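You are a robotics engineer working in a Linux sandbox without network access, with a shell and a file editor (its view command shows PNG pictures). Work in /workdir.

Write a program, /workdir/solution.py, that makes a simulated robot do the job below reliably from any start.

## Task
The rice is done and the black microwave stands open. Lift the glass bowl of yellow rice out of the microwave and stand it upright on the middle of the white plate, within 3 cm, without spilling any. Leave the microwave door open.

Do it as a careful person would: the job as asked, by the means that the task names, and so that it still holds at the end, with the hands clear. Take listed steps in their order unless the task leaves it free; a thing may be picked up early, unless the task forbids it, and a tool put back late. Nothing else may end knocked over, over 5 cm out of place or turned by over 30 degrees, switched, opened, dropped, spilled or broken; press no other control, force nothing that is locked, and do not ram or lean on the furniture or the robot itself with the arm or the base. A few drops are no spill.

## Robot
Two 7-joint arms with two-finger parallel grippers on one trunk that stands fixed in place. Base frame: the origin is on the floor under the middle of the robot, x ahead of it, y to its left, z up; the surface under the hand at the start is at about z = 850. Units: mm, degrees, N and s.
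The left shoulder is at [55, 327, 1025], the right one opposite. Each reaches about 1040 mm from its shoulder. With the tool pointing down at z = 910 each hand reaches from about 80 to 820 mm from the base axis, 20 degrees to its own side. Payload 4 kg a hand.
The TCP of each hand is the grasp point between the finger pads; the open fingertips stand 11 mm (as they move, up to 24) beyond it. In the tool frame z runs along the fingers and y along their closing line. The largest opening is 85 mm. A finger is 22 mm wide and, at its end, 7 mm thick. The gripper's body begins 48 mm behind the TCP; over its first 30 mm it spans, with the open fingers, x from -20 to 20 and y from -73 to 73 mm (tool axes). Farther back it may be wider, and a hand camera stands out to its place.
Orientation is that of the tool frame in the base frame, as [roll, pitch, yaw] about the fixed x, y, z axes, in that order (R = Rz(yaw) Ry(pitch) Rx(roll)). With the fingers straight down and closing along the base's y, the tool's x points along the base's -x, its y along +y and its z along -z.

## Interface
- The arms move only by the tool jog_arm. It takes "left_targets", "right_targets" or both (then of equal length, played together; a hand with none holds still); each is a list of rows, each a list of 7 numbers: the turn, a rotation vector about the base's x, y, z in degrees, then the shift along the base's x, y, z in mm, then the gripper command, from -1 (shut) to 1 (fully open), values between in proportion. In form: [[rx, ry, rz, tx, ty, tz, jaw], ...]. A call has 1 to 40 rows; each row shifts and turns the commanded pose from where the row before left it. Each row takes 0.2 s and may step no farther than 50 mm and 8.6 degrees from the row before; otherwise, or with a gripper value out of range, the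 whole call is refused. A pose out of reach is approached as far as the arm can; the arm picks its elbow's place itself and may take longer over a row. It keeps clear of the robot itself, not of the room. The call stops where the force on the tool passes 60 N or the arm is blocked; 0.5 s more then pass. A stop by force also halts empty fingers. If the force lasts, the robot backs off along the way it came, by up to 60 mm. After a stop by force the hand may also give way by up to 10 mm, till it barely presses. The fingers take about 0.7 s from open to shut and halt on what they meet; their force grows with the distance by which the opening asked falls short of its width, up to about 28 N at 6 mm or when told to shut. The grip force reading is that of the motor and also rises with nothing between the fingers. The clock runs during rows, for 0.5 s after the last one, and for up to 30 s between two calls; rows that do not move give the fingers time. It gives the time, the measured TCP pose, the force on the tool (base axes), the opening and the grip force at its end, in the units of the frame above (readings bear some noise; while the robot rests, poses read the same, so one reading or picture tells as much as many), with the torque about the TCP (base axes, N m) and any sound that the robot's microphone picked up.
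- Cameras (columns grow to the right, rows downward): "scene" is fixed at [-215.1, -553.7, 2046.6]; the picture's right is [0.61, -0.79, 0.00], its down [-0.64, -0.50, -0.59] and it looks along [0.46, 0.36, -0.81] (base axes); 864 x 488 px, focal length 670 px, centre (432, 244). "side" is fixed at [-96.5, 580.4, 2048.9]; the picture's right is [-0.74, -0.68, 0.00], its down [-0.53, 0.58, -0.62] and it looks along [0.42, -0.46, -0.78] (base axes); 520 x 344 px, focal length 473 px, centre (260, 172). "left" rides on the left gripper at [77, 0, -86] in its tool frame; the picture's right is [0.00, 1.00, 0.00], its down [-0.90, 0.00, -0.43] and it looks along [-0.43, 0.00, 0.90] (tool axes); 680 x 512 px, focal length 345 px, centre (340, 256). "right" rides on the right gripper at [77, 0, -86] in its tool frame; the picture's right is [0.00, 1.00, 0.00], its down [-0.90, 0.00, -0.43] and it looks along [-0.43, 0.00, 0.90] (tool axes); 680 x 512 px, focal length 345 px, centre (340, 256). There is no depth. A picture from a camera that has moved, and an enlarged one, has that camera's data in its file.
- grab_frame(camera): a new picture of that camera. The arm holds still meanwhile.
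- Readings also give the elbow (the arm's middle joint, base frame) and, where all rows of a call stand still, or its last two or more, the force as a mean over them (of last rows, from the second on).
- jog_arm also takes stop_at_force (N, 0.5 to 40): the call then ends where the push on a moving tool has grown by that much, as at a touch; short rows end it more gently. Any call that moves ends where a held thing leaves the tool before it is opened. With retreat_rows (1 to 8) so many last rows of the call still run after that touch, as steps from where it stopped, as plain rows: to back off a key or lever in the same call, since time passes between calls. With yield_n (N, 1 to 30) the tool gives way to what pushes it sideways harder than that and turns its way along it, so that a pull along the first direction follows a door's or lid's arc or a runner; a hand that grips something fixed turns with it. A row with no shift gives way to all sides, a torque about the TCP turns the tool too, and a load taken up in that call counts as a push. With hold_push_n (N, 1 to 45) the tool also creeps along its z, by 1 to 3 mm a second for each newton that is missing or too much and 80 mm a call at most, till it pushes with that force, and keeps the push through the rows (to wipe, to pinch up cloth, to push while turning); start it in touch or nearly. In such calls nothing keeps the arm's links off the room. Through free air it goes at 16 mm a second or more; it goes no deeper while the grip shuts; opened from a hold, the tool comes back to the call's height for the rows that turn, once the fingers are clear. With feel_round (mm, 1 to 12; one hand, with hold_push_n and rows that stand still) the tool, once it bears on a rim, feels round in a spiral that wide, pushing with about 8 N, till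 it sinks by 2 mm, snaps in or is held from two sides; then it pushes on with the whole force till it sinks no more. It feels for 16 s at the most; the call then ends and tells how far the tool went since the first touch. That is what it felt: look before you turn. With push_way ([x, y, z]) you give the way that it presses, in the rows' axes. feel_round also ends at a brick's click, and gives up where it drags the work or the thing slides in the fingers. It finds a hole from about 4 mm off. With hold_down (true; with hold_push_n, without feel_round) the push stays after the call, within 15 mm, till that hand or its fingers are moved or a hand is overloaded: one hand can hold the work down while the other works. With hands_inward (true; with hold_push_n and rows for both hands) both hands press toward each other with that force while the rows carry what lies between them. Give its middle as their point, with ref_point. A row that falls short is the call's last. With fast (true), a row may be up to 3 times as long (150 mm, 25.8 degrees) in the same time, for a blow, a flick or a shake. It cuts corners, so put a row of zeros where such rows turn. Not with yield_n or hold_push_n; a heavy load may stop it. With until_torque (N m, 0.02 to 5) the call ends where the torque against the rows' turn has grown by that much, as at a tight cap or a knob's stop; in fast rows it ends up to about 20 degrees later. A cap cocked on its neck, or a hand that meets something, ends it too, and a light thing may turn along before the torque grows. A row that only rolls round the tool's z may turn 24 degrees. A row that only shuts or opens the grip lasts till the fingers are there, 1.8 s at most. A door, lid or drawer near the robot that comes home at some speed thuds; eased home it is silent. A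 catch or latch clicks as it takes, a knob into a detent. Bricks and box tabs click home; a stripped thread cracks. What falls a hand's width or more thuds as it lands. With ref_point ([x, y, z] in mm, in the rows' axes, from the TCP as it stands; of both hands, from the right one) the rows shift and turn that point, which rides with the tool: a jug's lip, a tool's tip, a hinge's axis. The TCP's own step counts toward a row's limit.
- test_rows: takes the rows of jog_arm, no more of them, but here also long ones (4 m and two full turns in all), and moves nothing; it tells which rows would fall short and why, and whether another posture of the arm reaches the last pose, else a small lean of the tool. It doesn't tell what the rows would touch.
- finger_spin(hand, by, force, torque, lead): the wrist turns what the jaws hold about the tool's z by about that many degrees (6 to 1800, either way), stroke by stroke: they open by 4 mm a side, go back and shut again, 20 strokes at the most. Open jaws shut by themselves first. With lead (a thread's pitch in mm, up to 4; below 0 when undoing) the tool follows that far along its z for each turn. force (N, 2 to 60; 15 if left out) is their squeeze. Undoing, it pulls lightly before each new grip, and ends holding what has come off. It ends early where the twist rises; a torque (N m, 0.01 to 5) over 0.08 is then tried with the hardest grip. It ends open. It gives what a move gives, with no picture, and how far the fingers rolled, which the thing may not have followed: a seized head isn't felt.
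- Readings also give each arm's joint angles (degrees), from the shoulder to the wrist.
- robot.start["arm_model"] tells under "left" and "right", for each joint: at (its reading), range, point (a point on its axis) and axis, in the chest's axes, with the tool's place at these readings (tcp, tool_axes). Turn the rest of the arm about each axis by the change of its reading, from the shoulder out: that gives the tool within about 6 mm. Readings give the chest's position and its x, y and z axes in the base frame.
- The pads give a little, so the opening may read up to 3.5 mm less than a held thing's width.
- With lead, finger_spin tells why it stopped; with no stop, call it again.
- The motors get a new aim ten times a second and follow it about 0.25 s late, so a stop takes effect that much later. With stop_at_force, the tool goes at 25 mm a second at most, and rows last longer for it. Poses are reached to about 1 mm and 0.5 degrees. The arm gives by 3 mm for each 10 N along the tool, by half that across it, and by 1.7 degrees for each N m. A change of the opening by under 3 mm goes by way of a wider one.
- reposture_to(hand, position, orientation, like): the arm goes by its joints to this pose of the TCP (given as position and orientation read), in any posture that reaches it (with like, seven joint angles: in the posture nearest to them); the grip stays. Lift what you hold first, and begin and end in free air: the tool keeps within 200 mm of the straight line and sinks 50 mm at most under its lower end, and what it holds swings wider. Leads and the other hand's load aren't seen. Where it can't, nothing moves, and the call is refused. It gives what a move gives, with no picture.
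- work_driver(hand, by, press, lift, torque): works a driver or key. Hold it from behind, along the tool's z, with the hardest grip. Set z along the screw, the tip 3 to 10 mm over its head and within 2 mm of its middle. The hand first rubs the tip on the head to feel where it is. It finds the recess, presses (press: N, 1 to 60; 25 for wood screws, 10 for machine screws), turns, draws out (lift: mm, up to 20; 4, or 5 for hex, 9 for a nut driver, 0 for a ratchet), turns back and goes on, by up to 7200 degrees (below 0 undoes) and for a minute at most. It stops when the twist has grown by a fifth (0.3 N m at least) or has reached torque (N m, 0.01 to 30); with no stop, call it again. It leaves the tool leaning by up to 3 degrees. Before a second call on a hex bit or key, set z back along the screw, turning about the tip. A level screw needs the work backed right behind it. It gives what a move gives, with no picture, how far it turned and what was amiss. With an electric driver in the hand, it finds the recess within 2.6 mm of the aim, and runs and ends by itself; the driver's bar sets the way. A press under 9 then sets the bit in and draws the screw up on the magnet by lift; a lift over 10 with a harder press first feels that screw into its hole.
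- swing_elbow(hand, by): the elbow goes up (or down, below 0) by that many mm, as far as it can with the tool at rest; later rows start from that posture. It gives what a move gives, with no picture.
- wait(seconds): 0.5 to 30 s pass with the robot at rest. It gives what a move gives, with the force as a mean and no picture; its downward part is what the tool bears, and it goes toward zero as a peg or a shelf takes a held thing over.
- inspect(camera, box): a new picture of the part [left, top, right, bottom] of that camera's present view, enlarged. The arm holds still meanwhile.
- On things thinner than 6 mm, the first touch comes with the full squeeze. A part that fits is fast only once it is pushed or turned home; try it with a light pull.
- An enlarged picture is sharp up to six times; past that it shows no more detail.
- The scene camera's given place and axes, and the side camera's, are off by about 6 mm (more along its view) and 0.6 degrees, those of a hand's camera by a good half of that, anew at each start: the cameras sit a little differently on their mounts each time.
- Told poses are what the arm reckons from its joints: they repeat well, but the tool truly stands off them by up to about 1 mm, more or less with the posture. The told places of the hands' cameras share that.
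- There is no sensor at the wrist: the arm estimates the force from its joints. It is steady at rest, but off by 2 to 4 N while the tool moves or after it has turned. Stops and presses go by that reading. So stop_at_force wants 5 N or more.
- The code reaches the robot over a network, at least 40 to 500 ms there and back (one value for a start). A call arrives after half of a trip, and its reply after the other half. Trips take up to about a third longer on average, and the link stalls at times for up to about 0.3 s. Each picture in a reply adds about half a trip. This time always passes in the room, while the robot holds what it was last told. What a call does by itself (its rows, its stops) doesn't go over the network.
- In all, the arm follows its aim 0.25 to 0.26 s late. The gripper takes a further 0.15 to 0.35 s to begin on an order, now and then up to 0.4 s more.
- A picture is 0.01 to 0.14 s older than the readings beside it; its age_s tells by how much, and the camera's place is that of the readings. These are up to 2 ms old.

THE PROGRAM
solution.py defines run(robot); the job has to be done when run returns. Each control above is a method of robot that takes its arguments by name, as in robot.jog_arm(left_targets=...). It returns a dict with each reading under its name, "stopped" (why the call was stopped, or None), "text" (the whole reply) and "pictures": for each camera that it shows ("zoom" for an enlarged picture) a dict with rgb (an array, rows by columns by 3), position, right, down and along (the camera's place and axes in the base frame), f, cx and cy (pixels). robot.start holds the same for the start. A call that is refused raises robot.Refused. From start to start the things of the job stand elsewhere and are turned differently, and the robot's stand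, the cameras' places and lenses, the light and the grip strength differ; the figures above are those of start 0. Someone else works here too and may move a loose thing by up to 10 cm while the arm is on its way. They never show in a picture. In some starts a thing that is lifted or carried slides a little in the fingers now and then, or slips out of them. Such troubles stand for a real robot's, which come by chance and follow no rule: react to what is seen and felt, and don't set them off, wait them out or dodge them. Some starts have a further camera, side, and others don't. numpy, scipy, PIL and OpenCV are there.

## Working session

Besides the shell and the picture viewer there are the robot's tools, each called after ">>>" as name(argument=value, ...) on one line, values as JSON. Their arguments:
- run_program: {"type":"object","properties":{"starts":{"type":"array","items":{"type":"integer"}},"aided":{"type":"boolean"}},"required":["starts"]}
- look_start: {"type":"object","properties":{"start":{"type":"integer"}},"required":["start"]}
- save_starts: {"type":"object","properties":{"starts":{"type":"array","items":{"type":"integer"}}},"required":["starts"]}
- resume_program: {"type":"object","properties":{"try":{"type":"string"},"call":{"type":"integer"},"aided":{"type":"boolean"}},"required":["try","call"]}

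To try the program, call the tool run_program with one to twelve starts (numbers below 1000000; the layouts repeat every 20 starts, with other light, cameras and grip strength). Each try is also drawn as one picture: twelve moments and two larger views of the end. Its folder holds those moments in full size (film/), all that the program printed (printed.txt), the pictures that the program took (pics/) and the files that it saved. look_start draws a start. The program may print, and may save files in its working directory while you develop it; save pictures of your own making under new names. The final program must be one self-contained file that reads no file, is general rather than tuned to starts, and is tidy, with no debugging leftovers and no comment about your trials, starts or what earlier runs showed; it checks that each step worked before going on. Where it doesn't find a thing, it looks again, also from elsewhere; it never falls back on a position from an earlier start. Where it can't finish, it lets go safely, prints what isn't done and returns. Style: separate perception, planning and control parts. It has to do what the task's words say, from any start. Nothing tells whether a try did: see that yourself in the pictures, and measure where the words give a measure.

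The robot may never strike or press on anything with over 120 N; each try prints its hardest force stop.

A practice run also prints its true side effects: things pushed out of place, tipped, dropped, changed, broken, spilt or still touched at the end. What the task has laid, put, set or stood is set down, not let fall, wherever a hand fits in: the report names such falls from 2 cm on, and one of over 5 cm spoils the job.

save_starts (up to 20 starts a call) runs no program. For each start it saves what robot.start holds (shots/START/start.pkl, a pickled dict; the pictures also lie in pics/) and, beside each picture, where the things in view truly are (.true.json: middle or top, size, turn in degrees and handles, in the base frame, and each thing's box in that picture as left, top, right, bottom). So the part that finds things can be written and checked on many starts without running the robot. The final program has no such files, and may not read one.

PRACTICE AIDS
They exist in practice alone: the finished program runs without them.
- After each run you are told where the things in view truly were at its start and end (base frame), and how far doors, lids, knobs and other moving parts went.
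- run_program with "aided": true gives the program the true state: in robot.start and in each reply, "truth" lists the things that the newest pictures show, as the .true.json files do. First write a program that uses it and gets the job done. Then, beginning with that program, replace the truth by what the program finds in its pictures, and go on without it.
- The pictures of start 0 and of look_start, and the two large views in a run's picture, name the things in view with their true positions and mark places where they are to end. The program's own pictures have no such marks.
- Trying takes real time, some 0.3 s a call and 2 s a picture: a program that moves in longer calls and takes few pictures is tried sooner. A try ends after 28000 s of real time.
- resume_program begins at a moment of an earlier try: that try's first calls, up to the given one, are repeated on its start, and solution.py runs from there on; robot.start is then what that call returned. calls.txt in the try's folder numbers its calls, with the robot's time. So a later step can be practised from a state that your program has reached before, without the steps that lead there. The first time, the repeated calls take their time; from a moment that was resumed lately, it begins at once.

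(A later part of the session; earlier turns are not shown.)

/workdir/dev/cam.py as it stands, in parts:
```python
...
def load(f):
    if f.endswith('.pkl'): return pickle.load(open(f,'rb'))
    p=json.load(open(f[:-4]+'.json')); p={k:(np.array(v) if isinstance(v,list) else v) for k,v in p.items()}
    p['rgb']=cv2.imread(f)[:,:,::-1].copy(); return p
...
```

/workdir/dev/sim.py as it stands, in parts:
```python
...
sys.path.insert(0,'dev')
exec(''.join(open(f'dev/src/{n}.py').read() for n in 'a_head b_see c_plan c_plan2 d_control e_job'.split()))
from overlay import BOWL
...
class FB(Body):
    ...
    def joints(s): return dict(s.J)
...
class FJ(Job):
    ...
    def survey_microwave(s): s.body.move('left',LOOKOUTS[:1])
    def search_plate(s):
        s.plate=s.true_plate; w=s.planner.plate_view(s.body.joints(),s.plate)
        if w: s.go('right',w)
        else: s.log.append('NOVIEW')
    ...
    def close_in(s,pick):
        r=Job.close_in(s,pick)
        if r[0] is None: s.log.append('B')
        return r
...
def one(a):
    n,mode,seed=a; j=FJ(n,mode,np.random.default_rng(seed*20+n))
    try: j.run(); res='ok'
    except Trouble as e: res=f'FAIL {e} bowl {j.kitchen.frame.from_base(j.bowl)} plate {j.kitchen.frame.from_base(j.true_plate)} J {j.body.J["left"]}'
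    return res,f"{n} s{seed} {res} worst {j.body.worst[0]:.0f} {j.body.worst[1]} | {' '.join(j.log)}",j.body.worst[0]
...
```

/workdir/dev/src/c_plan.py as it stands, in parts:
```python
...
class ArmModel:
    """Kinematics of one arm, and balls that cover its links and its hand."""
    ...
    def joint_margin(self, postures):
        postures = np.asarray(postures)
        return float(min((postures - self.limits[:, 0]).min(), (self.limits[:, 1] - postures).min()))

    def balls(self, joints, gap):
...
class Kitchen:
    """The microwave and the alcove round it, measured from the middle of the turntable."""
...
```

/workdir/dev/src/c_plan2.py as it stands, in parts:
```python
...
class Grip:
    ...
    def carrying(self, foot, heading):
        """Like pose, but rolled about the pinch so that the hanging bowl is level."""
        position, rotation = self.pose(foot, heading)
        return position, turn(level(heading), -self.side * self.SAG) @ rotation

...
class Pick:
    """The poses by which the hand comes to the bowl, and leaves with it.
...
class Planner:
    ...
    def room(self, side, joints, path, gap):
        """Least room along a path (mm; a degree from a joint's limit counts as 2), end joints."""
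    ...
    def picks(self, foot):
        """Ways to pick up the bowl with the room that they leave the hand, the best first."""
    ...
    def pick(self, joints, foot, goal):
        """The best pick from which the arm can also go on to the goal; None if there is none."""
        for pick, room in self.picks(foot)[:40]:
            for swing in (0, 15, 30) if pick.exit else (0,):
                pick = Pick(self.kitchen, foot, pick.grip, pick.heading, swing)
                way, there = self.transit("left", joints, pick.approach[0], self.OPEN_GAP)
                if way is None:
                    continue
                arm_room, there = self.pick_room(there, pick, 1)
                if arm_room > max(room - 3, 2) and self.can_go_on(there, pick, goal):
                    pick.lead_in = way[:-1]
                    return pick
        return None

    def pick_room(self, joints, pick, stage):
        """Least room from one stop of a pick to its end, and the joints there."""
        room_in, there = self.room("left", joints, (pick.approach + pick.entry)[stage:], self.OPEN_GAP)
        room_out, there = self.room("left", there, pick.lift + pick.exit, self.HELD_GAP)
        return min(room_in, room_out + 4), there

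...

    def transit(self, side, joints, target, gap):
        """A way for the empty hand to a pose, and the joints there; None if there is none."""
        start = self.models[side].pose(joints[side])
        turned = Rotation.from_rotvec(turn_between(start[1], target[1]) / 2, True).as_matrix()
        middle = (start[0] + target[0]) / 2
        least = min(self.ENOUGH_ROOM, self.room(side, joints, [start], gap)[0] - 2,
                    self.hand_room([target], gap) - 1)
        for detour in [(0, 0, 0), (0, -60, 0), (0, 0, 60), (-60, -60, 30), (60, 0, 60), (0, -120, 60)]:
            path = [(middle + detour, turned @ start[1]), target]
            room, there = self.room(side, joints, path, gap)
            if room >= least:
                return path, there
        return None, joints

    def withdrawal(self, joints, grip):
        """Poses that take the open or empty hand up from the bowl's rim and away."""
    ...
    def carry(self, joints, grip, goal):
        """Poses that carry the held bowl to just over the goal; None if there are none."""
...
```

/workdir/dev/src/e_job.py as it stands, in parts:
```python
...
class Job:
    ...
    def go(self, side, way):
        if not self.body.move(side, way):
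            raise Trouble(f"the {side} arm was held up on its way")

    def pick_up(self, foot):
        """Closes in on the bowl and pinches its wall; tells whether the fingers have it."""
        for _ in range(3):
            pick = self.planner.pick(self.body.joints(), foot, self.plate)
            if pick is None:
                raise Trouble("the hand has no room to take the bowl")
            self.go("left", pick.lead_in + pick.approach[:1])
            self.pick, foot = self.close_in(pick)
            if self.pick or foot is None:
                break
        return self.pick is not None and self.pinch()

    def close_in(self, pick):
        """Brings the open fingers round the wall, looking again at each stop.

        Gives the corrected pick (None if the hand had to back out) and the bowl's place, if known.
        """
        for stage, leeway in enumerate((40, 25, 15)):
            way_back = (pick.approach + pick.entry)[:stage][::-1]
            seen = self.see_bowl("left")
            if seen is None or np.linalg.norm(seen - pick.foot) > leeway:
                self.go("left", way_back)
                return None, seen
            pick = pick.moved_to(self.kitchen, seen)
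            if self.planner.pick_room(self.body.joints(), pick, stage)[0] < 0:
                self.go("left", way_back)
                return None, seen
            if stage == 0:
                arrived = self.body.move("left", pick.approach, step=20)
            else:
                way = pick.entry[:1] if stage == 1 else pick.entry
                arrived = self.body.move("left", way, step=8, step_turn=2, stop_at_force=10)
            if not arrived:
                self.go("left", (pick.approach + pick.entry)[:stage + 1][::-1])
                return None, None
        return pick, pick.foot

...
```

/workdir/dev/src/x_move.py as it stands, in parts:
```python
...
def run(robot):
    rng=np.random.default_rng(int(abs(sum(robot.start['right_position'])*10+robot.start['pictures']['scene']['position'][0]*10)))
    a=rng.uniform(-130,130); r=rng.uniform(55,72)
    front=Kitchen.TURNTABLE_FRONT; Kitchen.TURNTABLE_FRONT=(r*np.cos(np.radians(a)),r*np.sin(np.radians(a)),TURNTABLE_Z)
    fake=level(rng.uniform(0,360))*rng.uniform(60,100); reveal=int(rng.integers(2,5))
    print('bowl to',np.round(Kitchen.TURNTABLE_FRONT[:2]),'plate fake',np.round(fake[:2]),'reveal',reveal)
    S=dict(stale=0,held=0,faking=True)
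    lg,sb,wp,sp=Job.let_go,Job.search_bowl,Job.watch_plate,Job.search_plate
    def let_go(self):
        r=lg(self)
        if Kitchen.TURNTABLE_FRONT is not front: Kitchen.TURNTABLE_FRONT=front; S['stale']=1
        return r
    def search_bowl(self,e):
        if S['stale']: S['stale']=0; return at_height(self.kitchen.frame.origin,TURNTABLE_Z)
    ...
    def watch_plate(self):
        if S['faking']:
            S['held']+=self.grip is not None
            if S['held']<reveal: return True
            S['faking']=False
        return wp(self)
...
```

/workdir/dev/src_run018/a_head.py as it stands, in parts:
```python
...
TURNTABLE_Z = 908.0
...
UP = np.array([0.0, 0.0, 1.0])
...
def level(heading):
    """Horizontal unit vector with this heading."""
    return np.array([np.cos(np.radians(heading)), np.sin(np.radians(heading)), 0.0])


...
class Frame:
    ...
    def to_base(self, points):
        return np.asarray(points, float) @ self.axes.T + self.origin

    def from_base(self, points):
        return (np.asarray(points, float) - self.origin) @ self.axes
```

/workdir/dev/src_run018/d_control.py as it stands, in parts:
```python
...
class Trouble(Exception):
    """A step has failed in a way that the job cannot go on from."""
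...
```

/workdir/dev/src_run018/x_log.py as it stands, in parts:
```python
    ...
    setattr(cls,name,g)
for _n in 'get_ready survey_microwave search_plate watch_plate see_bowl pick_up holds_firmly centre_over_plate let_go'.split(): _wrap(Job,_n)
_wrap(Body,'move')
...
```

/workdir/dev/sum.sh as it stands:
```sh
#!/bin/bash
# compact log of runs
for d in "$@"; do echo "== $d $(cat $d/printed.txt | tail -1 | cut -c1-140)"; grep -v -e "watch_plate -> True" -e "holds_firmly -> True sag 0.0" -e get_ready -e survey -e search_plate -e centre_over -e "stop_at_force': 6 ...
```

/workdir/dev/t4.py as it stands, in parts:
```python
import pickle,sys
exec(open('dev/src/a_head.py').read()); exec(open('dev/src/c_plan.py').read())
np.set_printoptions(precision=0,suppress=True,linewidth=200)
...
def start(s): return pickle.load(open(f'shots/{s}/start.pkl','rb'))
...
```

```bash
cd /workdir; export OMP_NUM_THREADS=1; cat > dev/t34.py <<'E'
import sys
exec(open('dev/sim.py').read().split("if __name__")[0])
mv=FB.move
def move(s,side,path,*a,**k):
    r0=s.job.planner.room(side,s.J,path,s.g[side])[0] if path else 0
    r=mv(s,side,path,*a,**k)
    if side=='left': print(sys._getframe(1).f_code.co_name,len(path),f'{r0:.0f}',s.J['left'],s.job.kitchen.frame.from_base(s.job.bowl))
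    return r
FB.move=move
print(one((int(sys.argv[1]),sys.argv[2],int(sys.argv[3])))[1])
print(ArmModel(pickle.load(open('shots/0/start.pkl','rb')),'left').limits.T)
E
python3 dev/t34.py 10 n 2 | tail -22; python3 dev/t34.py 6 nm 1 | tail -16
```

```text
survey_microwave 1 34 [ 57.   1.  -7. 125.  60.  65.  63.] [  0.   0. 908.]
go 2 16 [ 52.  28.   3. 134.  98.  65.   4.] [  0.   0. 908.]
close_in 2 16 [ 35.  32.  10. 123. 117.  52.   6.] [  0.   0. 908.]
close_in 1 14 [ 27.  36.  12. 113. 123.  44.   8.] [  0.   0. 908.]
close_in 3 6 [ 23.  39.  14. 104. 118.  32.  16.] [  0.   0. 908.]
carry 1 12 [ 20.  38.  12. 105. 122.  32.  11.] [ -2.  -1. 908.]
carry 1 18 [ 24.  32.   9. 118. 124.  40.   5.] [-80. -19. 908.]
let_go 1 28 [ 24.  33.   9. 119. 125.  41.   4.] [-80. -19. 908.]
withdraw 4 28 [ 52.  31.   3. 126.  83.  70.  10.] [-80. -19. 908.]
go 2 36 [ 52.  32.   3. 122.  77.  72.  10.] [-80. -19. 908.]
close_in 2 30 [ 47.  30.   5. 127.  90.  65.   7.] [-80. -19. 908.]
close_in 1 22 [ 28.  29.   9. 131. 136.  51.  -6.] [-80. -19. 908.]
close_in 3 15 [ 29.  29.  27. 112. 121.   7.  19.] [-80. -19. 908.]
carry 1 9 [ 21.  26.  18. 112. 125.   8.  15.] [-84. -21. 908.]
carry 4 1 [ 93.  71.  97. 126. 120. -36. -36.] [-253.  -68.  850.]
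let_go 1 2 [ 93.  71.  97. 126. 119. -36. -36.] [-253.  -67.  850.]
let_go 1 6 [ 92.  72.  95. 127. 117. -34. -36.] [-253.  -68.  850.]
withdraw 2 -21 [ 94.  80. 113.  97. 146. -86. -75.] [-253.  -68.  850.]
10 s2 FAIL the hand has no room to take the bowl bowl [-253.  -68.  850.] plate [-246. -592.  856.] J [ 94.  80. 113.  97. 146. -86. -75.] worst -21 move/withdraw | [7. 0.]d26h25w0 [-85. -22.]d41h15w30
[[-175. -126. -175.    2. -175. -117. -175.]
 [ 175.  126.  175.  145.  175.  117.  175.]]
go 2 13 [ 59.  27.  11. 136. 103.  60.  -1.] [-80. -19. 908.]
close_in 2 12 [ 56.  27.  12. 136. 110.  58.  -2.] [-80. -19. 908.]
close_in 1 14 [ 38.  29.  14. 130. 142.  49. -10.] [-80. -19. 908.]
close_in 3 15 [ 38.  30.  29. 110. 134.   4.   7.] [-80. -19. 908.]
carry 1 8 [ 30.  28.  20. 110. 136.   5.   5.] [-85. -20. 908.]
carry 4 3 [ 79.  31.  52. 135. 114.  15.  -8.] [-254.  -35.  850.]
carry 4 4 [ 97.  33.  57. 134.  84.  16.  13.] [-311. -104.  850.]
carry 4 6 [ 97.  34.  46. 124.  67.  23.  28.] [-328. -204.  850.]
carry 1 6 [ 98.  33.  44. 122.  67.  23.  31.] [-333. -233.  850.]
carry 7 5 [ 90.  37.  33. 105.  70.  14.  48.] [-366. -433.  856.]
let_go 1 -1 [ 94.  40.  38. 106.  74.   9.  42.] [-366. -433.  856.]
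let_go 1 -38 [ 97.  43.  43. 107.  77.   5.  37.] [-366. -433.  856.]
withdraw 2 6 [ 97.  21.  37. 118.  96.   7.  43.] [-366. -433.  856.]
6 s1 ok worst -19 move/let_go | B [-12.   1.]d26h15w15 [-98. -23.]d41h5w15
[[-175. -126. -175.    2. -175. -117. -175.]
 [ 175.  126.  175.  145.  175.  117.  175.]]
```

```bash
cd /workdir; python3 - <<'E'
def sub(p,a,b):
    p='dev/src/'+p; s=open(p).read(); assert a in s,(p,a); open(p,'w').write(s.replace(a,b,1))
p='dev/src/c_plan2.py'; s=open(p).read()
old=s[s.index("                arm_room, there = self.pick_room"):s.index("    def transit")]
new='''                if self.can_finish(there, pick, 1, goal, max(room - 3, 2)):
                    pick.lead_in = way[:-1]
                    return pick
        return None

    def can_finish(self, joints, pick, stage, goal, least_room):
        """Whether the arm has room from one stop of a pick to its end, and can go on from there."""
        room_in, there = self.room("left", joints, (pick.approach + pick.entry)[stage:], self.OPEN_GAP)
        room_out, there = self.room("left", there, pick.lift + pick.exit, self.HELD_GAP)
        if min(room_in, room_out + 4) < least_room:
            return False
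        if pick.draws:
            return self.room("left", there, self.withdrawal(there, pick.grip), self.OPEN_GAP)[0] > 2
        return self.carry(there, pick.grip, goal) is not None

'''
open(p,'w').write(s.replace(old,new))
sub('e_job.py','''            if self.planner.pick_room(self.body.joints(), pick, stage)[0] < 0:''','''            if not self.planner.can_finish(self.body.joints(), pick, stage, self.plate, 0):''')
sub('c_plan.py','''        postures = np.asarray(postures)
        return float(min((postures - self.limits[:, 0]).min(), (self.limits[:, 1] - postures).min()))
''','''        """Least distance from a joint's limit, or (at half) from the straight, singular wrist."""
        postures = np.asarray(postures)
        return float(min((postures - self.limits[:, 0]).min(), (self.limits[:, 1] - postures).min(),
                         np.abs(postures[:, 5]).min() / 2))
''')
E
export OMP_NUM_THREADS=1; time timeout 560 python3 dev/sim.py nv 0 1 | cut -c1-150;  timeout 400 python3 dev/sim.py n 1 6
```

```text
0 s0 ok worst 5 carry/run | [5. 2.]d28.5h25w15 [-83. -21.]d41h30w15
1 s0 ok worst 6 close_in/close_in | [11.  3.]d26h25w15 [-78. -18.]d41h30w15
2 s0 ok worst 5 carry/run | [ 3. -2.]d28.5h20w15 [-81. -20.]d41h20w15
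3 s0 ok worst 6 carry/run | [-11.  -2.]d28.5h15w0 [-91. -20.]d41h15w0
4 s0 ok worst 6 close_in/close_in | [11.  6.]d26h20w30 [-82. -19.]d41h30w15
5 s0 ok worst 5 carry/run | [-4.  0.]d28.5h20w0 [-86. -22.]d41h15w0
6 s0 ok worst 6 close_in/close_in | [14.  1.]d26h5w30 [-73. -19.]d41h35w0
7 s0 ok worst 5 carry/run | [ 3. -0.]d28.5h20w15 [-79. -19.]d41h25w15
8 s0 ok worst 5 carry/run | [-7. -2.]d28.5h30w0 [-85. -22.]d41h15w15
9 s0 ok worst 5 carry/run | [3. 1.]d28.5h20w0 [-84. -18.]d41h20w0
10 s0 ok worst 5 carry/run | [-1.  0.]d28.5h20w15 [-85. -22.]d41h25w0
11 s0 ok worst 6 close_in/close_in | [24.  1.]d26h20w0 [-72. -18.]d36h20w0
12 s0 ok worst 6 close_in/close_in | [10.  2.]d26h15w15 [-77. -18.]d41h30w0
13 s0 ok worst 7 carry/run | [-13.  -1.]d28.5h15w0 [-93. -21.]d41h15w0
14 s0 ok worst 5 carry/run | [-5. -4.]d28.5h25w0 [-80. -20.]d41h25w0
15 s0 ok worst 6 close_in/close_in | [10. -0.]d26h35w0 [-80. -17.]d41h25w0
16 s0 ok worst 6 close_in/close_in | [16.  4.]d26h5w30 [-78. -20.]d41h30w0
17 s0 ok worst 5 carry/run | [9. 1.]d26h10w30 [-84. -20.]d41h25w15
18 s0 ok worst 5 carry/run | [ 1. -1.]d28.5h20w0 [-88. -20.]d41h20w15
19 s0 ok worst 6 close_in/close_in | [12.  4.]d26h25w15 [-78. -18.]d41h30w15
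20 of 20 backs 0 max 0
100 of 100 backs 0 max 0
real	0m25.706s
user	0m48.822s
sys	0m0.130s
```

```bash
cd /workdir; export OMP_NUM_THREADS=1; for m in nm nb; do echo == $m; timeout 280 python3 dev/sim.py $m 0 5; done
```

```text
== nm
13 s0 ok worst -1 carry/run | B [-13.  -1.]d20h0w0 [-90. -17.]d41h15w0
2 s2 ok worst -3 carry/run | [2. 2.]d28.5h20w15 [-86. -20.]d41h15w15
1 s3 ok worst -1 carry/run | B [5. 1.]d20h15w30 [-77. -16.]d41h30w15
2 s3 ok worst -4 carry/run | B [-5. -2.]d26h20w0 [-87. -21.]d41h15w15
12 s3 ok worst -2 carry/run | B [ 2. -2.]d26h20w0 [-83. -19.]d41h20w15
19 s3 ok worst -1 carry/run | [-0. -1.]d28.5h25w15 [-83. -21.]d41h30w15
12 s4 ok worst -0 carry/run | [-10.  -3.]d28.5h15w15 [-84. -20.]d41h20w0
18 s4 ok worst -0 carry/run | B [-0.  1.]d26h20w0 [-88. -20.]d41h20w15
100 of 100 backs 85 max 2
== nb
15 s0 ok worst -1 carry/run | [61. 14.]d20h0w30 [-76. -19.]d41h35w0
15 s1 FAIL the hand has no room to take the bowl bowl [ 73. -25. 908.] plate [-300. -500.  856.] J [ 57.   1.  -7. 125.  60.  65.  63.] worst 17 go/search_plate | 
19 s4 ok worst -2 carry/run | [53. -8.]d23h15w30 [-81. -20.]d41h30w15
99 of 100 backs 0 max 0
```

```bash
cd /workdir; export OMP_NUM_THREADS=1; for m in ns nps; do echo == $m; timeout 285 python3 dev/sim.py $m 0 4; done
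```

```text
== ns
1 s0 ok worst -9 go/pick_up | [11.  3.]d26h25w15 [-79. -19.]d41h30w15 [-251. -119.]d45h30w0 [-255. -124.]d45h30w0 [-359. -428.]d45h-40w0 [-360. -430.]d45h-40w0 [-365. -428.]d45h-40w0
1 s3 ok worst -4 go/pick_up | [5. 1.]d28.5h25w15 [-81. -21.]d41h30w15 [-355. -401.]d45h-30w0 [-358. -399.]d45h-30w0 [-362. -398.]d45h-30w0 [-370. -424.]d45h-40w0
19 s3 ok worst -3 go/pick_up | [-0. -1.]d28.5h25w15 [-12.  -4.]d28.5h25w30 [-87. -22.]d41h30w15 [-342. -377.]d45h-20w0
80 of 80 backs 1 max 1
== nps
10 s3 FAIL the hand has no room to take the bowl bowl [-95. -30. 908.] plate [-188. -605.  856.] J [ 87.  51.  56. 105.  36.  57.  42.] worst -5 withdraw/let_go | [ 5. -0.]d28.5h20w15 [-14.  -1.]d28.5h10w30 [-88. -20.]d41h30w0 [-93. -25.]d41h30w0 [-90. -25.]d41h30w0 [-95. -28.]d41h30w0
79 of 80 backs 4 max 2
```

```bash
cd /workdir; export OMP_NUM_THREADS=1; cmp solution.py dev/final_018.py && echo "solution = tested final"; python3 dev/t34.py 10 nps 3 | tail -24 | cut -c1-150; python3 dev/t34.py 1 ns 0 | grep -n -B3 -A2 -E "^go [0-9]+ -" | cut -c1-150
```

```text
solution = tested final
go 2 19 [ 71.  31.  25. 130.  88.  56.   6.] [-85. -21. 908.]
close_in 2 23 [ 65.  32.  28. 129.  96.  51.   4.] [-85. -21. 908.]
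close_in 1 29 [ 53.  35.  31. 122. 107.  43.   3.] [-85. -21. 908.]
close_in 3 12 [ 37.  31.  26. 108.  69.  23.  54.] [-85. -21. 908.]
carry 1 13 [ 37.  29.  28. 109.  72.  19.  49.] [-87. -23. 908.]
let_go 1 10 [ 38.  30.  30. 110.  74.  18.  47.] [-88. -24. 908.]
withdraw 4 10 [ 76.  31.  36. 135.  97.  48.  -0.] [-88. -24. 908.]
go 2 19 [ 78.  33.  36. 130.  87.  50.   6.] [-88. -24. 908.]
close_in 2 24 [ 72.  34.  38. 128.  94.  46.   5.] [-88. -24. 908.]
close_in 1 29 [ 60.  37.  40. 123. 107.  38.   1.] [-88. -24. 908.]
close_in 3 12 [ 41.  32.  32. 108.  65.  20.  56.] [-88. -24. 908.]
carry 1 10 [ 42.  30.  34. 110.  68.  16.  52.] [-90. -26. 908.]
let_go 1 6 [ 43.  31.  36. 110.  69.  15.  50.] [-91. -26. 908.]
withdraw 4 4 [ 82.  33.  44. 135.  97.  44.  -1.] [-91. -26. 908.]
go 2 19 [ 84.  35.  44. 130.  86.  45.   7.] [-91. -26. 908.]
close_in 2 24 [ 78.  36.  45. 129.  93.  41.   4.] [-91. -26. 908.]
close_in 1 28 [ 65.  39.  47. 124. 108.  34.  -2.] [-91. -26. 908.]
close_in 3 11 [ 44.  32.  35. 109.  63.  19.  57.] [-91. -26. 908.]
carry 1 9 [ 45.  31.  38. 111.  65.  15.  53.] [-95. -30. 908.]
let_go 1 5 [ 46.  32.  39. 111.  67.  14.  51.] [-95. -30. 908.]
withdraw 4 -5 [ 87.  51.  56. 105.  36.  57.  42.] [-95. -30. 908.]
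10 s3 FAIL the hand has no room to take the bowl bowl [-95. -30. 908.] plate [-188. -605.  856.] J [ 87.  51.  56. 105.  36.  57.  42.] worst -5 move/
[[-175. -126. -175.    2. -175. -117. -175.]
 [ 175.  126.  175.  145.  175.  117.  175.]]
34-let_go 1 37 [ 78.  37. -13. 101.  58.  69.  20.] [-359. -428.  850.]
35-let_go 1 15 [ 78.  38. -13. 102.  59.  68.  18.] [-359. -428.  850.]
36-withdraw 2 -8 [ 85.  33. -18.  92.  50.  85.  30.] [-359. -428.  850.]
37:go 2 -9 [ 56.   3. -16. 132.  78.  24.  60.] [-359. -428.  850.]
38-close_in 2 13 [ 58.   7. -16. 135.  96.  25.  42.] [-359. -428.  850.]
39-close_in 1 16 [ 54.  17. -14. 130. 109.  24.  33.] [-359. -428.  850.]
```

```bash
cd /workdir; export OMP_NUM_THREADS=1; cat > dev/t35.py <<'E'
import sys
exec(open('dev/sim.py').read().split("if __name__")[0])
from multiprocessing import Pool
XY=[(x,y) for x in (30,50,65,80,90) for y in (-75,-45,0,45,75) if np.hypot(x,y)<101]
def f(n):
    j=FJ(n,'',np.random.default_rng(0)); j.survey_microwave(); j.search_plate(); out=[]
    for x,y in XY:
        p=j.planner.pick(j.body.joints(),j.kitchen.frame.to_base((x,y,908)),j.plate)
        out.append(0 if p is None else p.grip.dip)
    return out
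with Pool(2) as P: R=np.array(P.map(f,[0,2,3,4,7,10,12,13,15,16]))
for k,xy in enumerate(XY): print(xy,R[:,k])
E
timeout 550 python3 dev/t35.py
```

```text
(30, -75) [26 23 23 26 26 26 23 23 23 23]
(30, -45) [26 23 23 26 26 23 23 23 23 23]
(30, 0) [26 26 26 26 26 26 26 26 26 26]
(30, 45) [23 23 23 23 23 23 23 23 23 23]
(30, 75) [23 23 23 23 23 23 23 23 23 23]
(50, -75) [23 23 23 23 23 23 23 23 23 23]
(50, -45) [23 23 23 23 23 23 23 23 23 23]
(50, 0) [23 23 23 23 23 23 23 23 23 23]
(50, 45) [23 23 23 23 23 23 23 23 23 23]
(50, 75) [23 23 23 23 23 23 23 23 23 23]
(65, -75) [20 20 20 20 20 20 20 20 20 20]
(65, -45) [20 20 20 20 20 20 20 20 20 20]
(65, 0) [20 20 20 20 20 20 20 20 20 20]
(65, 45) [20 20 20 20 20 20 20 20 20 20]
(65, 75) [20 20 20 20 20 20 20 20 20 20]
(80, -45) [20 20 20 20 20 20 20 20 20 20]
(80, 0) [20 20 20 20 20 20 20 20 20 20]
(80, 45) [20 20 20 20 20 20 20 20 20 20]
(90, -45) [0 0 0 0 0 0 0 0 0 0]
(90, 0) [0 0 0 0 0 0 0 0 0 0]
(90, 45) [0 0 0 0 0 0 0 0 0 0]
```

```bash
cd /workdir; export OMP_NUM_THREADS=1; python3 - <<'E'
p='dev/src/e_job.py'; s=open(p).read()
a='''            pick = self.planner.pick(self.body.joints(), foot, self.plate)
            if pick is None:
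                raise Trouble("the hand has no room to take the bowl")
            self.go("left", pick.lead_in + pick.approach[:1])
'''
b='''            pick = self.choose_pick(foot)
            self.go("left", pick.lead_in + pick.approach[:1])
'''
assert a in s; s=s.replace(a,b)
a='''    def close_in(self, pick):'''
b='''    def choose_pick(self, foot):
        """A look from afar may put the bowl too deep for any pick; the closer looks will tell."""
        for place_tried in (foot, foot - 20 * level(self.kitchen.frame.heading)):
            pick = self.planner.pick(self.body.joints(), place_tried, self.plate)
            if pick:
                return pick
        raise Trouble("the hand has no room to take the bowl")

'''+a
s=s.replace(a,b); open(p,'w').write(s)
E
cat > dev/t36.py <<'E'
import sys
exec(open('dev/sim.py').read().split("if __name__")[0])
for n,t in ((0,(41,-47)),(10,(61,17))):
    j=FJ(n,'',np.random.default_rng(0)); j.survey_microwave(); j.search_plate(); Kitchen.TURNTABLE_FRONT=(*t,908.)
    f=j.kitchen.frame.to_base((12,0,908)); P=j.planner.picks(f)
    print(len(P),[(p.grip.dip,round(r)) for p,r in P[:40:5]], j.planner.pick(j.body.joints(),f,j.plate))
E
python3 dev/t36.py; python3 dev/t34.py 15 nb 1 | tail -3 | cut -c1-200
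```

```text
0 [] None
0 [] None
15 s1 ok worst 1 move/carry | [ 92. -24.]d20h5w15 [-73. -18.]d41h35w0
[[-175. -126. -175.    2. -175. -117. -175.]
 [ 175.  126.  175.  145.  175.  117.  175.]]
```

```bash
cd /workdir; python3 - <<'E'
p='dev/src/x_move.py'; s=open(p).read()
i=s.index("    a=rng.uniform"); j=s.index("    fake=level")
s=s[:i]+'''    y=rng.uniform(-45,45); goals=[(28,y*.6),(52,y),(70,y)][:int(rng.integers(2,4))]
    init=Pick.__init__
    def _init(self,kitchen,foot,grip,heading,swing=0.0):
        init(self,kitchen,foot,grip,heading,swing)
        if goals: self.draws=True; self.lift=[grip.carrying(foot+4*UP,heading)]; self.exit=[grip.carrying(kitchen.frame.to_base((*goals[0],TURNTABLE_Z+4)),heading)]
    Pick.__init__=_init
'''+s[j:]
s=s.replace("print('bowl to',np.round(Kitchen.TURNTABLE_FRONT[:2]),","print('bowl to',np.round(goals[-1]),")
s=s.replace("        if Kitchen.TURNTABLE_FRONT is not front: Kitchen.TURNTABLE_FRONT=front; S['stale']=1\n","        if goals: goals.pop(0); S['stale']=not goals\n")
s=s.replace("S['held']+=self.grip is not None","S['held']+=self.grip is not None")
open(p,'w').write(s)
E
sed -i 's/see_bowl pick_up holds/see_bowl pick_up holds/' dev/src/x_log.py; dev/build.sh a_head b_see c_plan c_plan2 d_control e_job x_move x_log
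```

```text
1273 /workdir/solution.py
```

>>> run_program(starts=[0,10,13,15], aided=true)

```text
start 0: the program ran to its end; ended at 477 s after 259 calls; force stops 0; side effects: none; picture: runs/021_start0/film.png
truly, at the start (base frame, mm): glass rice bowl middle [689.0, 293.0, 937.0], turned -90.0 degrees; side plate top [322.0, -385.0, 856.0], turned 87.0 degrees; mug middle [501.0, -487.0, 899.0], turned -90.0 degrees; microwave door middle [313.0, 518.0, 997.0], turned to 95.0 degrees (shut 0.0, open 100.0); counter mat middle [676.0, -344.0, 851.0], its own corners [[475.0, -43.0, 851.0], [477.0, -639.0, 851.0], [879.0, -642.0, 851.0], [877.0, -46.0, 851.0]], 100% lying open; side plate middle [322.0, -385.0, 860.0], turned 87.0 degrees; microwave low power button middle [495.0, 59.0, 1043.0], slid to -0.0 (shut 0.0, open 1.0); glass turntable middle [689.0, 293.0, 910.0], turned -90.0 degrees; turntable carrier middle [689.0, 293.0, 899.0], turned to -0.0 degrees (shut 0.0, open 90.0); microwave medium power button middle [495.0, 31.0, 1043.0], slid to -0.0 (shut 0.0, open 1.0); microwave high power button middle [495.0, 3.0, 1043.0], slid to -0.0 (shut 0.0, open 1.0); microwave middle [681.0, 244.0, 990.0], turned -90.0 degrees
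truly, at the end (base frame, mm): glass rice bowl middle [780.0, 274.0, 938.0], turned -54.0 degrees; side plate top [322.0, -385.0, 856.0], turned 87.0 degrees; microwave 1 min button middle [495.0, 53.0, 994.0], slid to -0.0 (shut 0.0, open 1.0); microwave low power button middle [495.0, 60.0, 1043.0], slid to -0.0 (shut 0.0, open 1.0); microwave stop button middle [495.0, 53.0, 961.0], slid to -0.0 (shut 0.0, open 1.0); microwave medium power button middle [495.0, 32.0, 1043.0], slid to -0.0 (shut 0.0, open 1.0); mug middle [501.0, -487.0, 899.0], turned -90.0 degrees; microwave 10 s button middle [495.0, 11.0, 994.0], slid to -0.0 (shut 0.0, open 1.0); microwave start button middle [495.0, 11.0, 961.0], slid to -0.0 (shut 0.0, open 1.0); microwave high power button middle [495.0, 4.0, 1043.0], slid to -0.0 (shut 0.0, open 1.0); side plate middle [322.0, -385.0, 860.0], turned 87.0 degrees; microwave door middle [313.0, 518.0, 997.0], turned to 95.0 degrees (shut 0.0, open 100.0); microwave middle [681.0, 244.0, 990.0], turned -90.0 degrees; glass turntable middle [691.0, 293.0, 910.0], turned -105.0 degrees; turntable carrier middle [689.0, 293.0, 899.0], turned to -14.9 degrees (shut 0.0, open 90.0); counter mat middle [676.0, -344.0, 851.0], its own corners [[475.0, -43.0, 851.0], [477.0, -639.0, 851.0], [879.0, -642.0, 851.0], [877.0, -46.0, 851.0]], 100% lying open
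truly, parts that move: microwave door turns from 0 (shut) to 100 (open) degrees: 95 at the start, 95 to 95 on the way, 95 at the end; microwave low power button slides from 0 (shut) to 1 (open) mm: -0 at the start, -0 to -0 on the way, -0 at the end; turntable carrier turns from 0 (shut) to 90 (open) degrees: -0 at the start, -15.3 to 0.5 on the way, -14.9 at the end; microwave medium power button slides from 0 (shut) to 1 (open) mm: -0 at the start, -0 to -0 on the way, -0 at the end; microwave high power button slides from 0 (shut) to 1 (open) mm: -0 at the start, -0 to -0 on the way, -0 at the end; microwave 1 min button slides from 0 (shut) to 1 (open) mm: -0 at the start, -0 to -0 on the way, -0 at the end; microwave stop button slides from 0 (shut) to 1 (open) mm: -0 at the start, -0 to -0 on the way, -0 at the end; microwave 10 s button slides from 0 (shut) to 1 (open) mm: -0 at the start, -0 to -0 on the way, -0 at the end
bowl to [ 70. -17.] plate fake [-69.  56.] reveal 3
fake used [ 69. -56.]
Not done: the bowl does not stand on the middle of the plate (the bowl would not stay in the fingers or in place).

start 10: the program ran to its end; ended at 396 s after 217 calls; force stops 0; side effects: none; picture: runs/021_start10/film.png
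truly, at the start (base frame, mm): glass rice bowl middle [789.0, 293.0, 937.0], turned -90.0 degrees; side plate top [543.0, -299.0, 857.0], turned -79.0 degrees; microwave door middle [413.0, 518.0, 997.0], turned to 95.0 degrees (shut 0.0, open 100.0); microwave high power button middle [595.0, 3.0, 1043.0], slid to -0.0 (shut 0.0, open 1.0); microwave medium power button middle [595.0, 31.0, 1043.0], slid to -0.0 (shut 0.0, open 1.0); microwave 10 s button middle [595.0, 10.0, 994.0], slid to -0.0 (shut 0.0, open 1.0); microwave start button middle [595.0, 10.0, 961.0], slid to -0.0 (shut 0.0, open 1.0); microwave 1 min button middle [595.0, 52.0, 994.0], slid to -0.0 (shut 0.0, open 1.0); microwave stop button middle [595.0, 52.0, 961.0], slid to -0.0 (shut 0.0, open 1.0); side plate middle [543.0, -299.0, 861.0], turned -79.0 degrees
truly, at the end (base frame, mm): glass rice bowl middle [879.0, 299.0, 938.0], turned -52.0 degrees; side plate top [543.0, -299.0, 857.0], turned -79.0 degrees; mug middle [600.0, -488.0, 899.0], turned -90.0 degrees; microwave low power button middle [595.0, 59.0, 1043.0], slid to -0.0 (shut 0.0, open 1.0); microwave 1 min button middle [595.0, 52.0, 994.0], slid to -0.0 (shut 0.0, open 1.0); microwave stop button middle [595.0, 52.0, 961.0], slid to -0.0 (shut 0.0, open 1.0); microwave door middle [413.0, 518.0, 997.0], turned to 95.0 degrees (shut 0.0, open 100.0); microwave medium power button middle [595.0, 31.0, 1043.0], slid to -0.0 (shut 0.0, open 1.0); side plate middle [543.0, -299.0, 861.0], turned -79.0 degrees; microwave 10 s button middle [595.0, 10.0, 994.0], slid to -0.0 (shut 0.0, open 1.0); microwave start button middle [595.0, 10.0, 961.0], slid to -0.0 (shut 0.0, open 1.0); glass turntable middle [789.0, 293.0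, 910.0], turned -101.0 degrees; turntable carrier middle [789.0, 293.0, 899.0], turned to -11.5 degrees (shut 0.0, open 90.0); microwave high power button middle [595.0, 3.0, 1043.0], slid to -0.0 (shut 0.0, open 1.0); microwave middle [781.0, 244.0, 990.0], turned -90.0 degrees; counter mat middle [775.0, -345.0, 851.0], its own corners [[575.0, -44.0, 851.0], [577.0, -639.0, 851.0], [979.0, -642.0, 851.0], [977.0, -46.0, 851.0]], 100% lying open
truly, parts that move: microwave door turns from 0 (shut) to 100 (open) degrees: 95 at the start, 95 to 95 on the way, 95 at the end; microwave high power button slides from 0 (shut) to 1 (open) mm: -0 at the start, -0 to -0 on the way, -0 at the end; microwave medium power button slides from 0 (shut) to 1 (open) mm: -0 at the start, -0 to -0 on the way, -0 at the end; microwave 10 s button slides from 0 (shut) to 1 (open) mm: -0 at the start, -0 to -0 on the way, -0 at the end; microwave start button slides from 0 (shut) to 1 (open) mm: -0 at the start, -0 to -0 on the way, -0 at the end; microwave 1 min button slides from 0 (shut) to 1 (open) mm: -0 at the start, -0 to -0 on the way, -0 at the end; microwave stop button slides from 0 (shut) to 1 (open) mm: -0 at the start, -0 to -0 on the way, -0 at the end; microwave low power button slides from 0 (shut) to 1 (open) mm: -0 at the start, -0 to -0 on the way, -0 at the end
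bowl to [70.  5.] plate fake [-19. -80.] reveal 3
fake used [-19. -80.]
Not done: the bowl does not stand on the middle of the plate (the bowl would not stay in the fingers or in place).

start 13: the program ran to its end; ended at 214 s after 115 calls; force stops 0; side effects: none; picture: runs/021_start13/film.png
truly, at the start (base frame, mm): glass rice bowl middle [889.0, 193.0, 937.0], turned -90.0 degrees; side plate top [668.0, -304.0, 857.0], turned 115.0 degrees; microwave door middle [513.0, 418.0, 997.0], turned to 95.0 degrees (shut 0.0, open 100.0); microwave high power button middle [695.0, -97.0, 1043.0], slid to -0.0 (shut 0.0, open 1.0); microwave medium power button middle [695.0, -69.0, 1043.0], slid to -0.0 (shut 0.0, open 1.0); microwave 10 s button middle [695.0, -90.0, 994.0], slid to -0.0 (shut 0.0, open 1.0); microwave low power button middle [695.0, -41.0, 1043.0], slid to -0.0 (shut 0.0, open 1.0); microwave 1 min button middle [695.0, -48.0, 994.0], slid to -0.0 (shut 0.0, open 1.0); microwave start button middle [695.0, -90.0, 961.0], slid to -0.0 (shut 0.0, open 1.0); microwave stop button middle [695.0, -48.0, 961.0], slid to -0.0 (shut 0.0, open 1.0); side plate middle [668.0, -304.0, 861.0], turned 115.0 degrees
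truly, at the end (base frame, mm): glass rice bowl middle [672.0, -305.0, 885.0], turned -116.0 degrees; side plate top [668.0, -304.0, 857.0], turned 115.0 degrees; side plate middle [668.0, -304.0, 861.0], turned 115.0 degrees; microwave 10 s button middle [695.0, -89.0, 994.0], slid to -0.0 (shut 0.0, open 1.0); microwave high power button middle [695.0, -96.0, 1043.0], slid to -0.0 (shut 0.0, open 1.0); microwave start button middle [695.0, -89.0, 961.0], slid to -0.0 (shut 0.0, open 1.0); microwave medium power button middle [695.0, -68.0, 1043.0], slid to -0.0 (shut 0.0, open 1.0); microwave 1 min button middle [695.0, -47.0, 994.0], slid to -0.0 (shut 0.0, open 1.0); microwave stop button middle [695.0, -47.0, 961.0], slid to -0.0 (shut 0.0, open 1.0); microwave low power button middle [695.0, -40.0, 1043.0], slid to -0.0 (shut 0.0, open 1.0); mug middle [698.0, -588.0, 899.0], turned -90.0 degrees; counter mat middle [876.0, -444.0, 851.0], its own corners [[675.0, -143.0, 851.0], [677.0, -739.0, 851.0], [1079.0, -742.0, 851.0], [1077.0, -146.0, 851.0]], 100% lying open
truly, parts that move: microwave door turns from 0 (shut) to 100 (open) degrees: 95 at the start, 95 to 95 on the way, 95 at the end; microwave high power button slides from 0 (shut) to 1 (open) mm: -0 at the start, -0 to -0 on the way, -0 at the end; microwave medium power button slides from 0 (shut) to 1 (open) mm: -0 at the start, -0 to -0 on the way, -0 at the end; microwave 10 s button slides from 0 (shut) to 1 (open) mm: -0 at the start, -0 to -0 on the way, -0 at the end; microwave low power button slides from 0 (shut) to 1 (open) mm: -0 at the start, -0 to -0 on the way, -0 at the end; microwave 1 min button slides from 0 (shut) to 1 (open) mm: -0 at the start, -0 to -0 on the way, -0 at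 the end; microwave start button slides from 0 (shut) to 1 (open) mm: -0 at the start, -0 to -0 on the way, -0 at the end; microwave stop button slides from 0 (shut) to 1 (open) mm: -0 at the start, -0 to -0 on the way, -0 at the end
bowl to [ 52. -43.] plate fake [ 21. -65.] reveal 4
fake used [ 21. -65.]
Done: the bowl stands on the plate, 2 mm from its middle.

start 15: the program ran to its end; ended at 466 s after 214 calls; force stops 0; side effects: none; picture: runs/021_start15/film.png
truly, at the start (base frame, mm): glass rice bowl middle [789.0, 193.0, 937.0], turned -90.0 degrees; side plate top [561.0, -372.0, 857.0], turned -92.0 degrees; microwave low power button middle [595.0, -41.0, 1043.0], slid to -0.0 (shut 0.0, open 1.0); microwave medium power button middle [595.0, -69.0, 1043.0], slid to -0.0 (shut 0.0, open 1.0); microwave high power button middle [595.0, -97.0, 1043.0], slid to -0.0 (shut 0.0, open 1.0); microwave 1 min button middle [595.0, -48.0, 994.0], slid to -0.0 (shut 0.0, open 1.0); microwave 10 s button middle [595.0, -90.0, 994.0], slid to -0.0 (shut 0.0, open 1.0); microwave stop button middle [595.0, -48.0, 961.0], slid to -0.0 (shut 0.0, open 1.0); microwave door middle [413.0, 418.0, 997.0], turned to 95.0 degrees (shut 0.0, open 100.0); microwave start button middle [595.0, -90.0, 961.0], slid to -0.0 (shut 0.0, open 1.0)
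truly, at the end (base frame, mm): glass rice bowl middle [877.0, 201.0, 938.0], turned -59.0 degrees; side plate top [561.0, -372.0, 857.0], turned -92.0 degrees; microwave door middle [413.0, 418.0, 997.0], turned to 95.0 degrees (shut 0.0, open 100.0); mug middle [599.0, -588.0, 899.0], turned -90.0 degrees; side plate middle [561.0, -372.0, 861.0], turned -92.0 degrees; glass turntable middle [789.0, 193.0, 910.0], turned -100.0 degrees; turntable carrier middle [789.0, 193.0, 899.0], turned to -10.2 degrees (shut 0.0, open 90.0); counter mat middle [775.0, -445.0, 851.0], its own corners [[575.0, -144.0, 851.0], [577.0, -739.0, 851.0], [979.0, -742.0, 851.0], [977.0, -146.0, 851.0]], 100% lying open; microwave low power button middle [595.0, -41.0, 1043.0], slid to -0.0 (shut 0.0, open 1.0); microwave 1 min button middle [595.0, -48.0, 994.0], slid to -0.0 (shut 0.0, open 1.0); microwave stop button middle [595.0, -48.0, 961.0], slid to -0.0 (shut 0.0, open 1.0); microwave middle [781.0, 144.0, 990.0], turned -90.0 degrees; microwave medium power button middle [595.0, -69.0, 1043.0], slid to -0.0 (shut 0.0, open 1.0); microwave 10 s button middle [595.0, -90.0, 994.0], slid to -0.0 (shut 0.0, open 1.0); microwave start button middle [595.0, -90.0, 961.0], slid to -0.0 (shut 0.0, open 1.0); microwave high power button middle [595.0, -97.0, 1043.0], slid to -0.0 (shut 0.0, open 1.0)
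truly, parts that move: microwave low power button slides from 0 (shut) to 1 (open) mm: -0 at the start, -0 to -0 on the way, -0 at the end; microwave medium power button slides from 0 (shut) to 1 (open) mm: -0 at the start, -0 to -0 on the way, -0 at the end; microwave high power button slides from 0 (shut) to 1 (open) mm: -0 at the start, -0 to -0 on the way, -0 at the end; microwave 1 min button slides from 0 (shut) to 1 (open) mm: -0 at the start, -0 to -0 on the way, -0 at the end; microwave 10 s button slides from 0 (shut) to 1 (open) mm: -0 at the start, -0 to -0 on the way, -0 at the end; microwave stop button slides from 0 (shut) to 1 (open) mm: -0 at the start, -0 to -0 on the way, -0 at the end; microwave door turns from 0 (shut) to 100 (open) degrees: 95 at the start, 95 to 95 on the way, 95 at the end; microwave start button slides from 0 (shut) to 1 (open) mm: -0 at the start, -0 to -0 on the way, -0 at the end
bowl to [70. 16.] plate fake [ 48. -53.] reveal 2
fake used [ 48. -53.]
Not done: the bowl does not stand on the middle of the plate (the bowl would not stay in the fingers or in place).
```

```bash
cd /workdir; cp dev/final_018.py solution.py; dev/sum.sh runs/021_start* | sed 's/, 908\]/]/g; s/pick_up -> True foot/PICK/g' | cut -c1-1500
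```

```text
== runs/021_start0 Not done: the bowl does not stand on the middle of the plate (the bowl would not stay in the fingers or in place).
39.5 #5 b[701.0, 295.8];42.8 #6 b[686.4, 289.7];45.6 #7 b[687.3, 291.4];50.0 #8 b[688.1, 292.1];56.8 #8 PICK [688.1, 292.1] h25 dip26 side1 sw15 gap 6.5;57.6 #9 hf True sag 0.5 gap 6.5/6.5;58.8 #10 hf True sag 0.6 gap 6.5/6.5;69.7 #10 let_go -> [717.2, 281.4];69.7 #11 b[717.0, 280.0];72.3 #12 b[714.5, 279.5];75.3 #13 b[721.0, 283.0];80.0 #14 b[720.7, 283.5];86.7 #14 PICK [720.7, 283.5] h20 dip23 side1 sw15 gap 6.8;100.2 #16 let_go -> [740.5, 274.4];100.2 #17 b[742.9, 273.1];102.8 #18 b[743.1, 273.2];106.2 #19 b[745.1, 276.0];110.7 #20 b[743.8, 276.1];117.3 #20 PICK [743.8, 276.1] h15 dip20 side1 sw30 gap 5.8;118.2 #21 hf False sag 2.4 gap 5.0/5.8;129.4 #21 let_go -> [742.5, 276.0];131.3 #22 b[750.2, 276.7];134.1 #23 b[744.0, 275.3];138.2 #24 b[746.3, 277.5];142.7 #25 b[745.8, 278.0];150.1 #25 PICK [745.8, 278.0] h15 dip20 side1 sw30 gap 5.0;151.2 #26 hf False sag 0.0 gap 5.0/5.0;162.8 #26 let_go -> [744.4, 277.9];162.8 #27 b[749.5, 274.7];165.6 #28 b[747.5, 273.8];169.0 #29 b[746.7, 276.0];173.3 #30 b[747.6, 276.4];179.9 #30 PICK [747.6, 276.4] h15 dip20 side1 sw30 gap 5.8;180.9 #31 hf False sag 0.0 gap 5.0/5.8;192.5 #31 let_go -> [747.2, 275.7];192.5 #32 b[753.5, 274.3];195.1 #33 b[753.2, 274.5];198.5 #34 b[752.1, 276.3];202.8 #35 b[752.3, 276.6];209.8 #35 PICK [752.3, 276.6] h15 dip20 side1 sw30 gap 6.1;211.0 #36 hf False sag 0.2 gap 5.8/6.1;222.8 #36 let_go -> [751.4, 275.8];222.8 #37 b[759.8, 274.3];225.4 #38 b[761.4, 274.8];228.9 #39 b[758.4, 275.9];233.2 #40 b[760.2, 27

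== runs/021_start10 Not done: the bowl does not stand on the middle of the plate (the bowl would not stay in the fingers or in place).
53.0 #5 b[798.7, 296.1];56.2 #6 b[790.2, 292.1];59.0 #7 b[793.3, 292.3];63.6 #8 b[790.5, 291.6];70.5 #8 PICK [790.5, 291.6] h20 dip26 side1 sw15 gap 6.8;71.3 #9 hf True sag 2.3 gap 6.8/6.8;83.7 #10 let_go -> [815.7, 296.1];83.7 #11 b[819.3, 297.3];85.6 #12 b[823.3, 297.6];88.7 #13 b[821.2, 297.0];93.0 #14 b[820.6, 296.4];100.2 #14 PICK [820.6, 296.4] h25 dip23 side1 sw0 gap 7.2;114.2 #16 let_go -> [839.2, 298.9];114.2 #17 b[844.0, 301.0];117.3 #18 b[847.9, 301.9];120.9 #19 b[845.5, 301.5];125.2 #20 b[846.6, 301.1];132.4 #20 PICK [846.6, 301.1] h10 dip20 side1 sw30 gap 6.5;133.2 #21 hf False sag 0.0 gap 6.5/6.5;144.8 #21 let_go -> [845.6, 300.8];146.6 #22 b[856.4, 302.9];149.1 #23 b[852.4, 301.5];152.5 #24 b[850.9, 301.5];156.8 #25 b[851.9, 301.0];163.5 #25 PICK [851.9, 301.0] h10 dip20 side1 sw30 gap 6.5;164.3 #26 hf False sag 0.0 gap 6.0/6.5;175.9 #26 let_go -> [850.3, 300.6];175.9 #27 b[850.7, 300.1];178.6 #28 b[852.7, 300.4];182.1 #29 b[856.6, 301.6];186.7 #30 b[856.2, 301.2];193.4 #30 PICK [856.2, 301.2] h10 dip20 side1 sw30 gap 6.0;194.2 #31 hf False sag 1.4 gap 5.5/6.0;205.7 #31 let_go -> [855.6, 300.3];205.7 #32 b[861.4, 302.1];208.0 #33 b[861.2, 302.3];211.4 #34 b[861.5, 302.0];215.8 #35 b[862.4, 301.6];222.5 #35 PICK [862.4, 301.6] h10 dip20 side1 sw30 gap 5.5;223.6 #36 hf False sag 0.0 gap 5.2/5.5;235.6 #36 let_go -> [861.7, 301.0];235.6 #37 b[861.3, 300.9];238.0 #38 b[868.9, 302.1];241.5 #39 b[866.0, 301.8];245.8 #40 b[866.2, 301.4];252.7 #40 PICK [866.2, 301.4] h1

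== runs/021_start13 Done: the bowl stands on the plate, 2 mm from its middle.
44.9 #5 b[880.3, 189.1];48.6 #6 b[871.5, 186.3];51.6 #7 b[883.2, 189.9];57.1 #8 b[885.7, 190.7];64.9 #8 PICK [885.7, 190.7] h20 dip26 side1 sw0 gap 6.8;80.6 #10 let_go -> [916.7, 162.8];80.6 #11 b[906.9, 158.7];83.4 #12 b[904.5, 155.4];86.9 #13 b[917.0, 161.4];92.3 #14 b[907.7, 164.4];95.4 #15 b[917.1, 164.4];100.7 #16 b[919.6, 165.0];108.6 #16 PICK [919.6, 165.0] h5 dip23 side1 sw0 gap 6.0;123.6 #18 let_go -> [940.2, 147.5];125.9 #19 b[933.9, 144.0];128.7 #20 b[937.8, 143.5];132.1 #21 b[938.7, 144.6];137.0 #22 b[944.0, 145.6];144.7 #22 PICK [944.0, 145.6] h15 dip23 side1 sw0 gap 6.8;160.7 #24 let_go -> [809.0, 172.2];160.7 #25 b[804.1, 170.2];163.2 #26 b[804.1, 169.2];165.4 #27 b[806.1, 169.5];170.4 #28 b[810.8, 171.1];178.8 #28 PICK [810.8, 171.1] h15 dip41 side1 sw0 gap 8.0;196.0 #35 watch_plate -> False [670.8, -304.6, 856];213.3 #38 let_go -> [664.6, -307.3, 856];213.3 #40 b[673.2, -304.9, 856];

== runs/021_start15 Not done: the bowl does not stand on the middle of the plate (the bowl would not stay in the fingers or in place).
45.0 #5 b[795.0, 192.9];48.6 #6 b[788.7, 192.3];52.0 #7 b[788.9, 191.8];57.2 #8 b[788.4, 190.8];65.9 #8 PICK [788.4, 190.8] h20 dip26 side1 sw0 gap 6.8;82.4 #10 let_go -> [816.5, 202.5];82.4 #11 b[819.2, 202.1];85.1 #12 b[815.8, 200.5];89.0 #13 b[822.0, 201.9];94.4 #14 b[821.4, 201.4];102.8 #14 PICK [821.4, 201.4] h25 dip23 side1 sw0 gap 6.8;119.4 #16 let_go -> [839.8, 209.1];119.4 #17 b[839.1, 209.4];122.5 #18 b[846.3, 212.0];126.7 #19 b[846.5, 211.2];132.0 #20 b[846.2, 210.8];140.2 #20 PICK [846.2, 210.8] h10 dip20 side1 sw15 gap 6.5;141.3 #21 hf False sag 0.0 gap 6.1/6.5;154.5 #21 let_go -> [846.0, 211.0];157.0 #22 b[852.5, 209.8];160.5 #23 b[846.3, 209.1];164.6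 #24 b[851.8, 209.0];170.0 #25 b[852.7, 208.8];178.3 #25 PICK [852.7, 208.8] h-0 dip20 side1 sw30 gap 6.1;179.7 #26 hf False sag 0.0 gap 5.8/6.1;193.5 #26 let_go -> [851.4, 210.7];193.5 #27 b[854.2, 210.0];196.4 #28 b[849.5, 209.2];200.5 #29 b[854.2, 209.3];205.9 #30 b[855.5, 208.6];214.0 #30 PICK [855.5, 208.6] h-0 dip20 side1 sw30 gap 5.8;215.4 #31 hf False sag 0.0 gap 5.8/5.8;228.9 #31 let_go -> [854.7, 208.1];228.9 #32 b[861.0, 207.8];232.0 #33 b[851.6, 206.6];236.1 #34 b[859.7, 207.4];241.6 #35 b[860.3, 206.8];249.8 #35 PICK [860.3, 206.8] h5 dip20 side1 sw30 gap 5.8;251.2 #36 hf False sag 0.0 gap 5.0/5.8;265.4 #36 let_go -> [860.3, 206.7];265.4 #37 b[863.1, 207.5];268.3 #38 b[861.3, 206.9];272.5 #39 b[862.5, 207.3];277.7 #40 b[864.0, 206.7];286.1 #40 PICK [864.0, 206.7] h5 dip20 side1 sw30 gap 6.1;287.6 #41 hf
```

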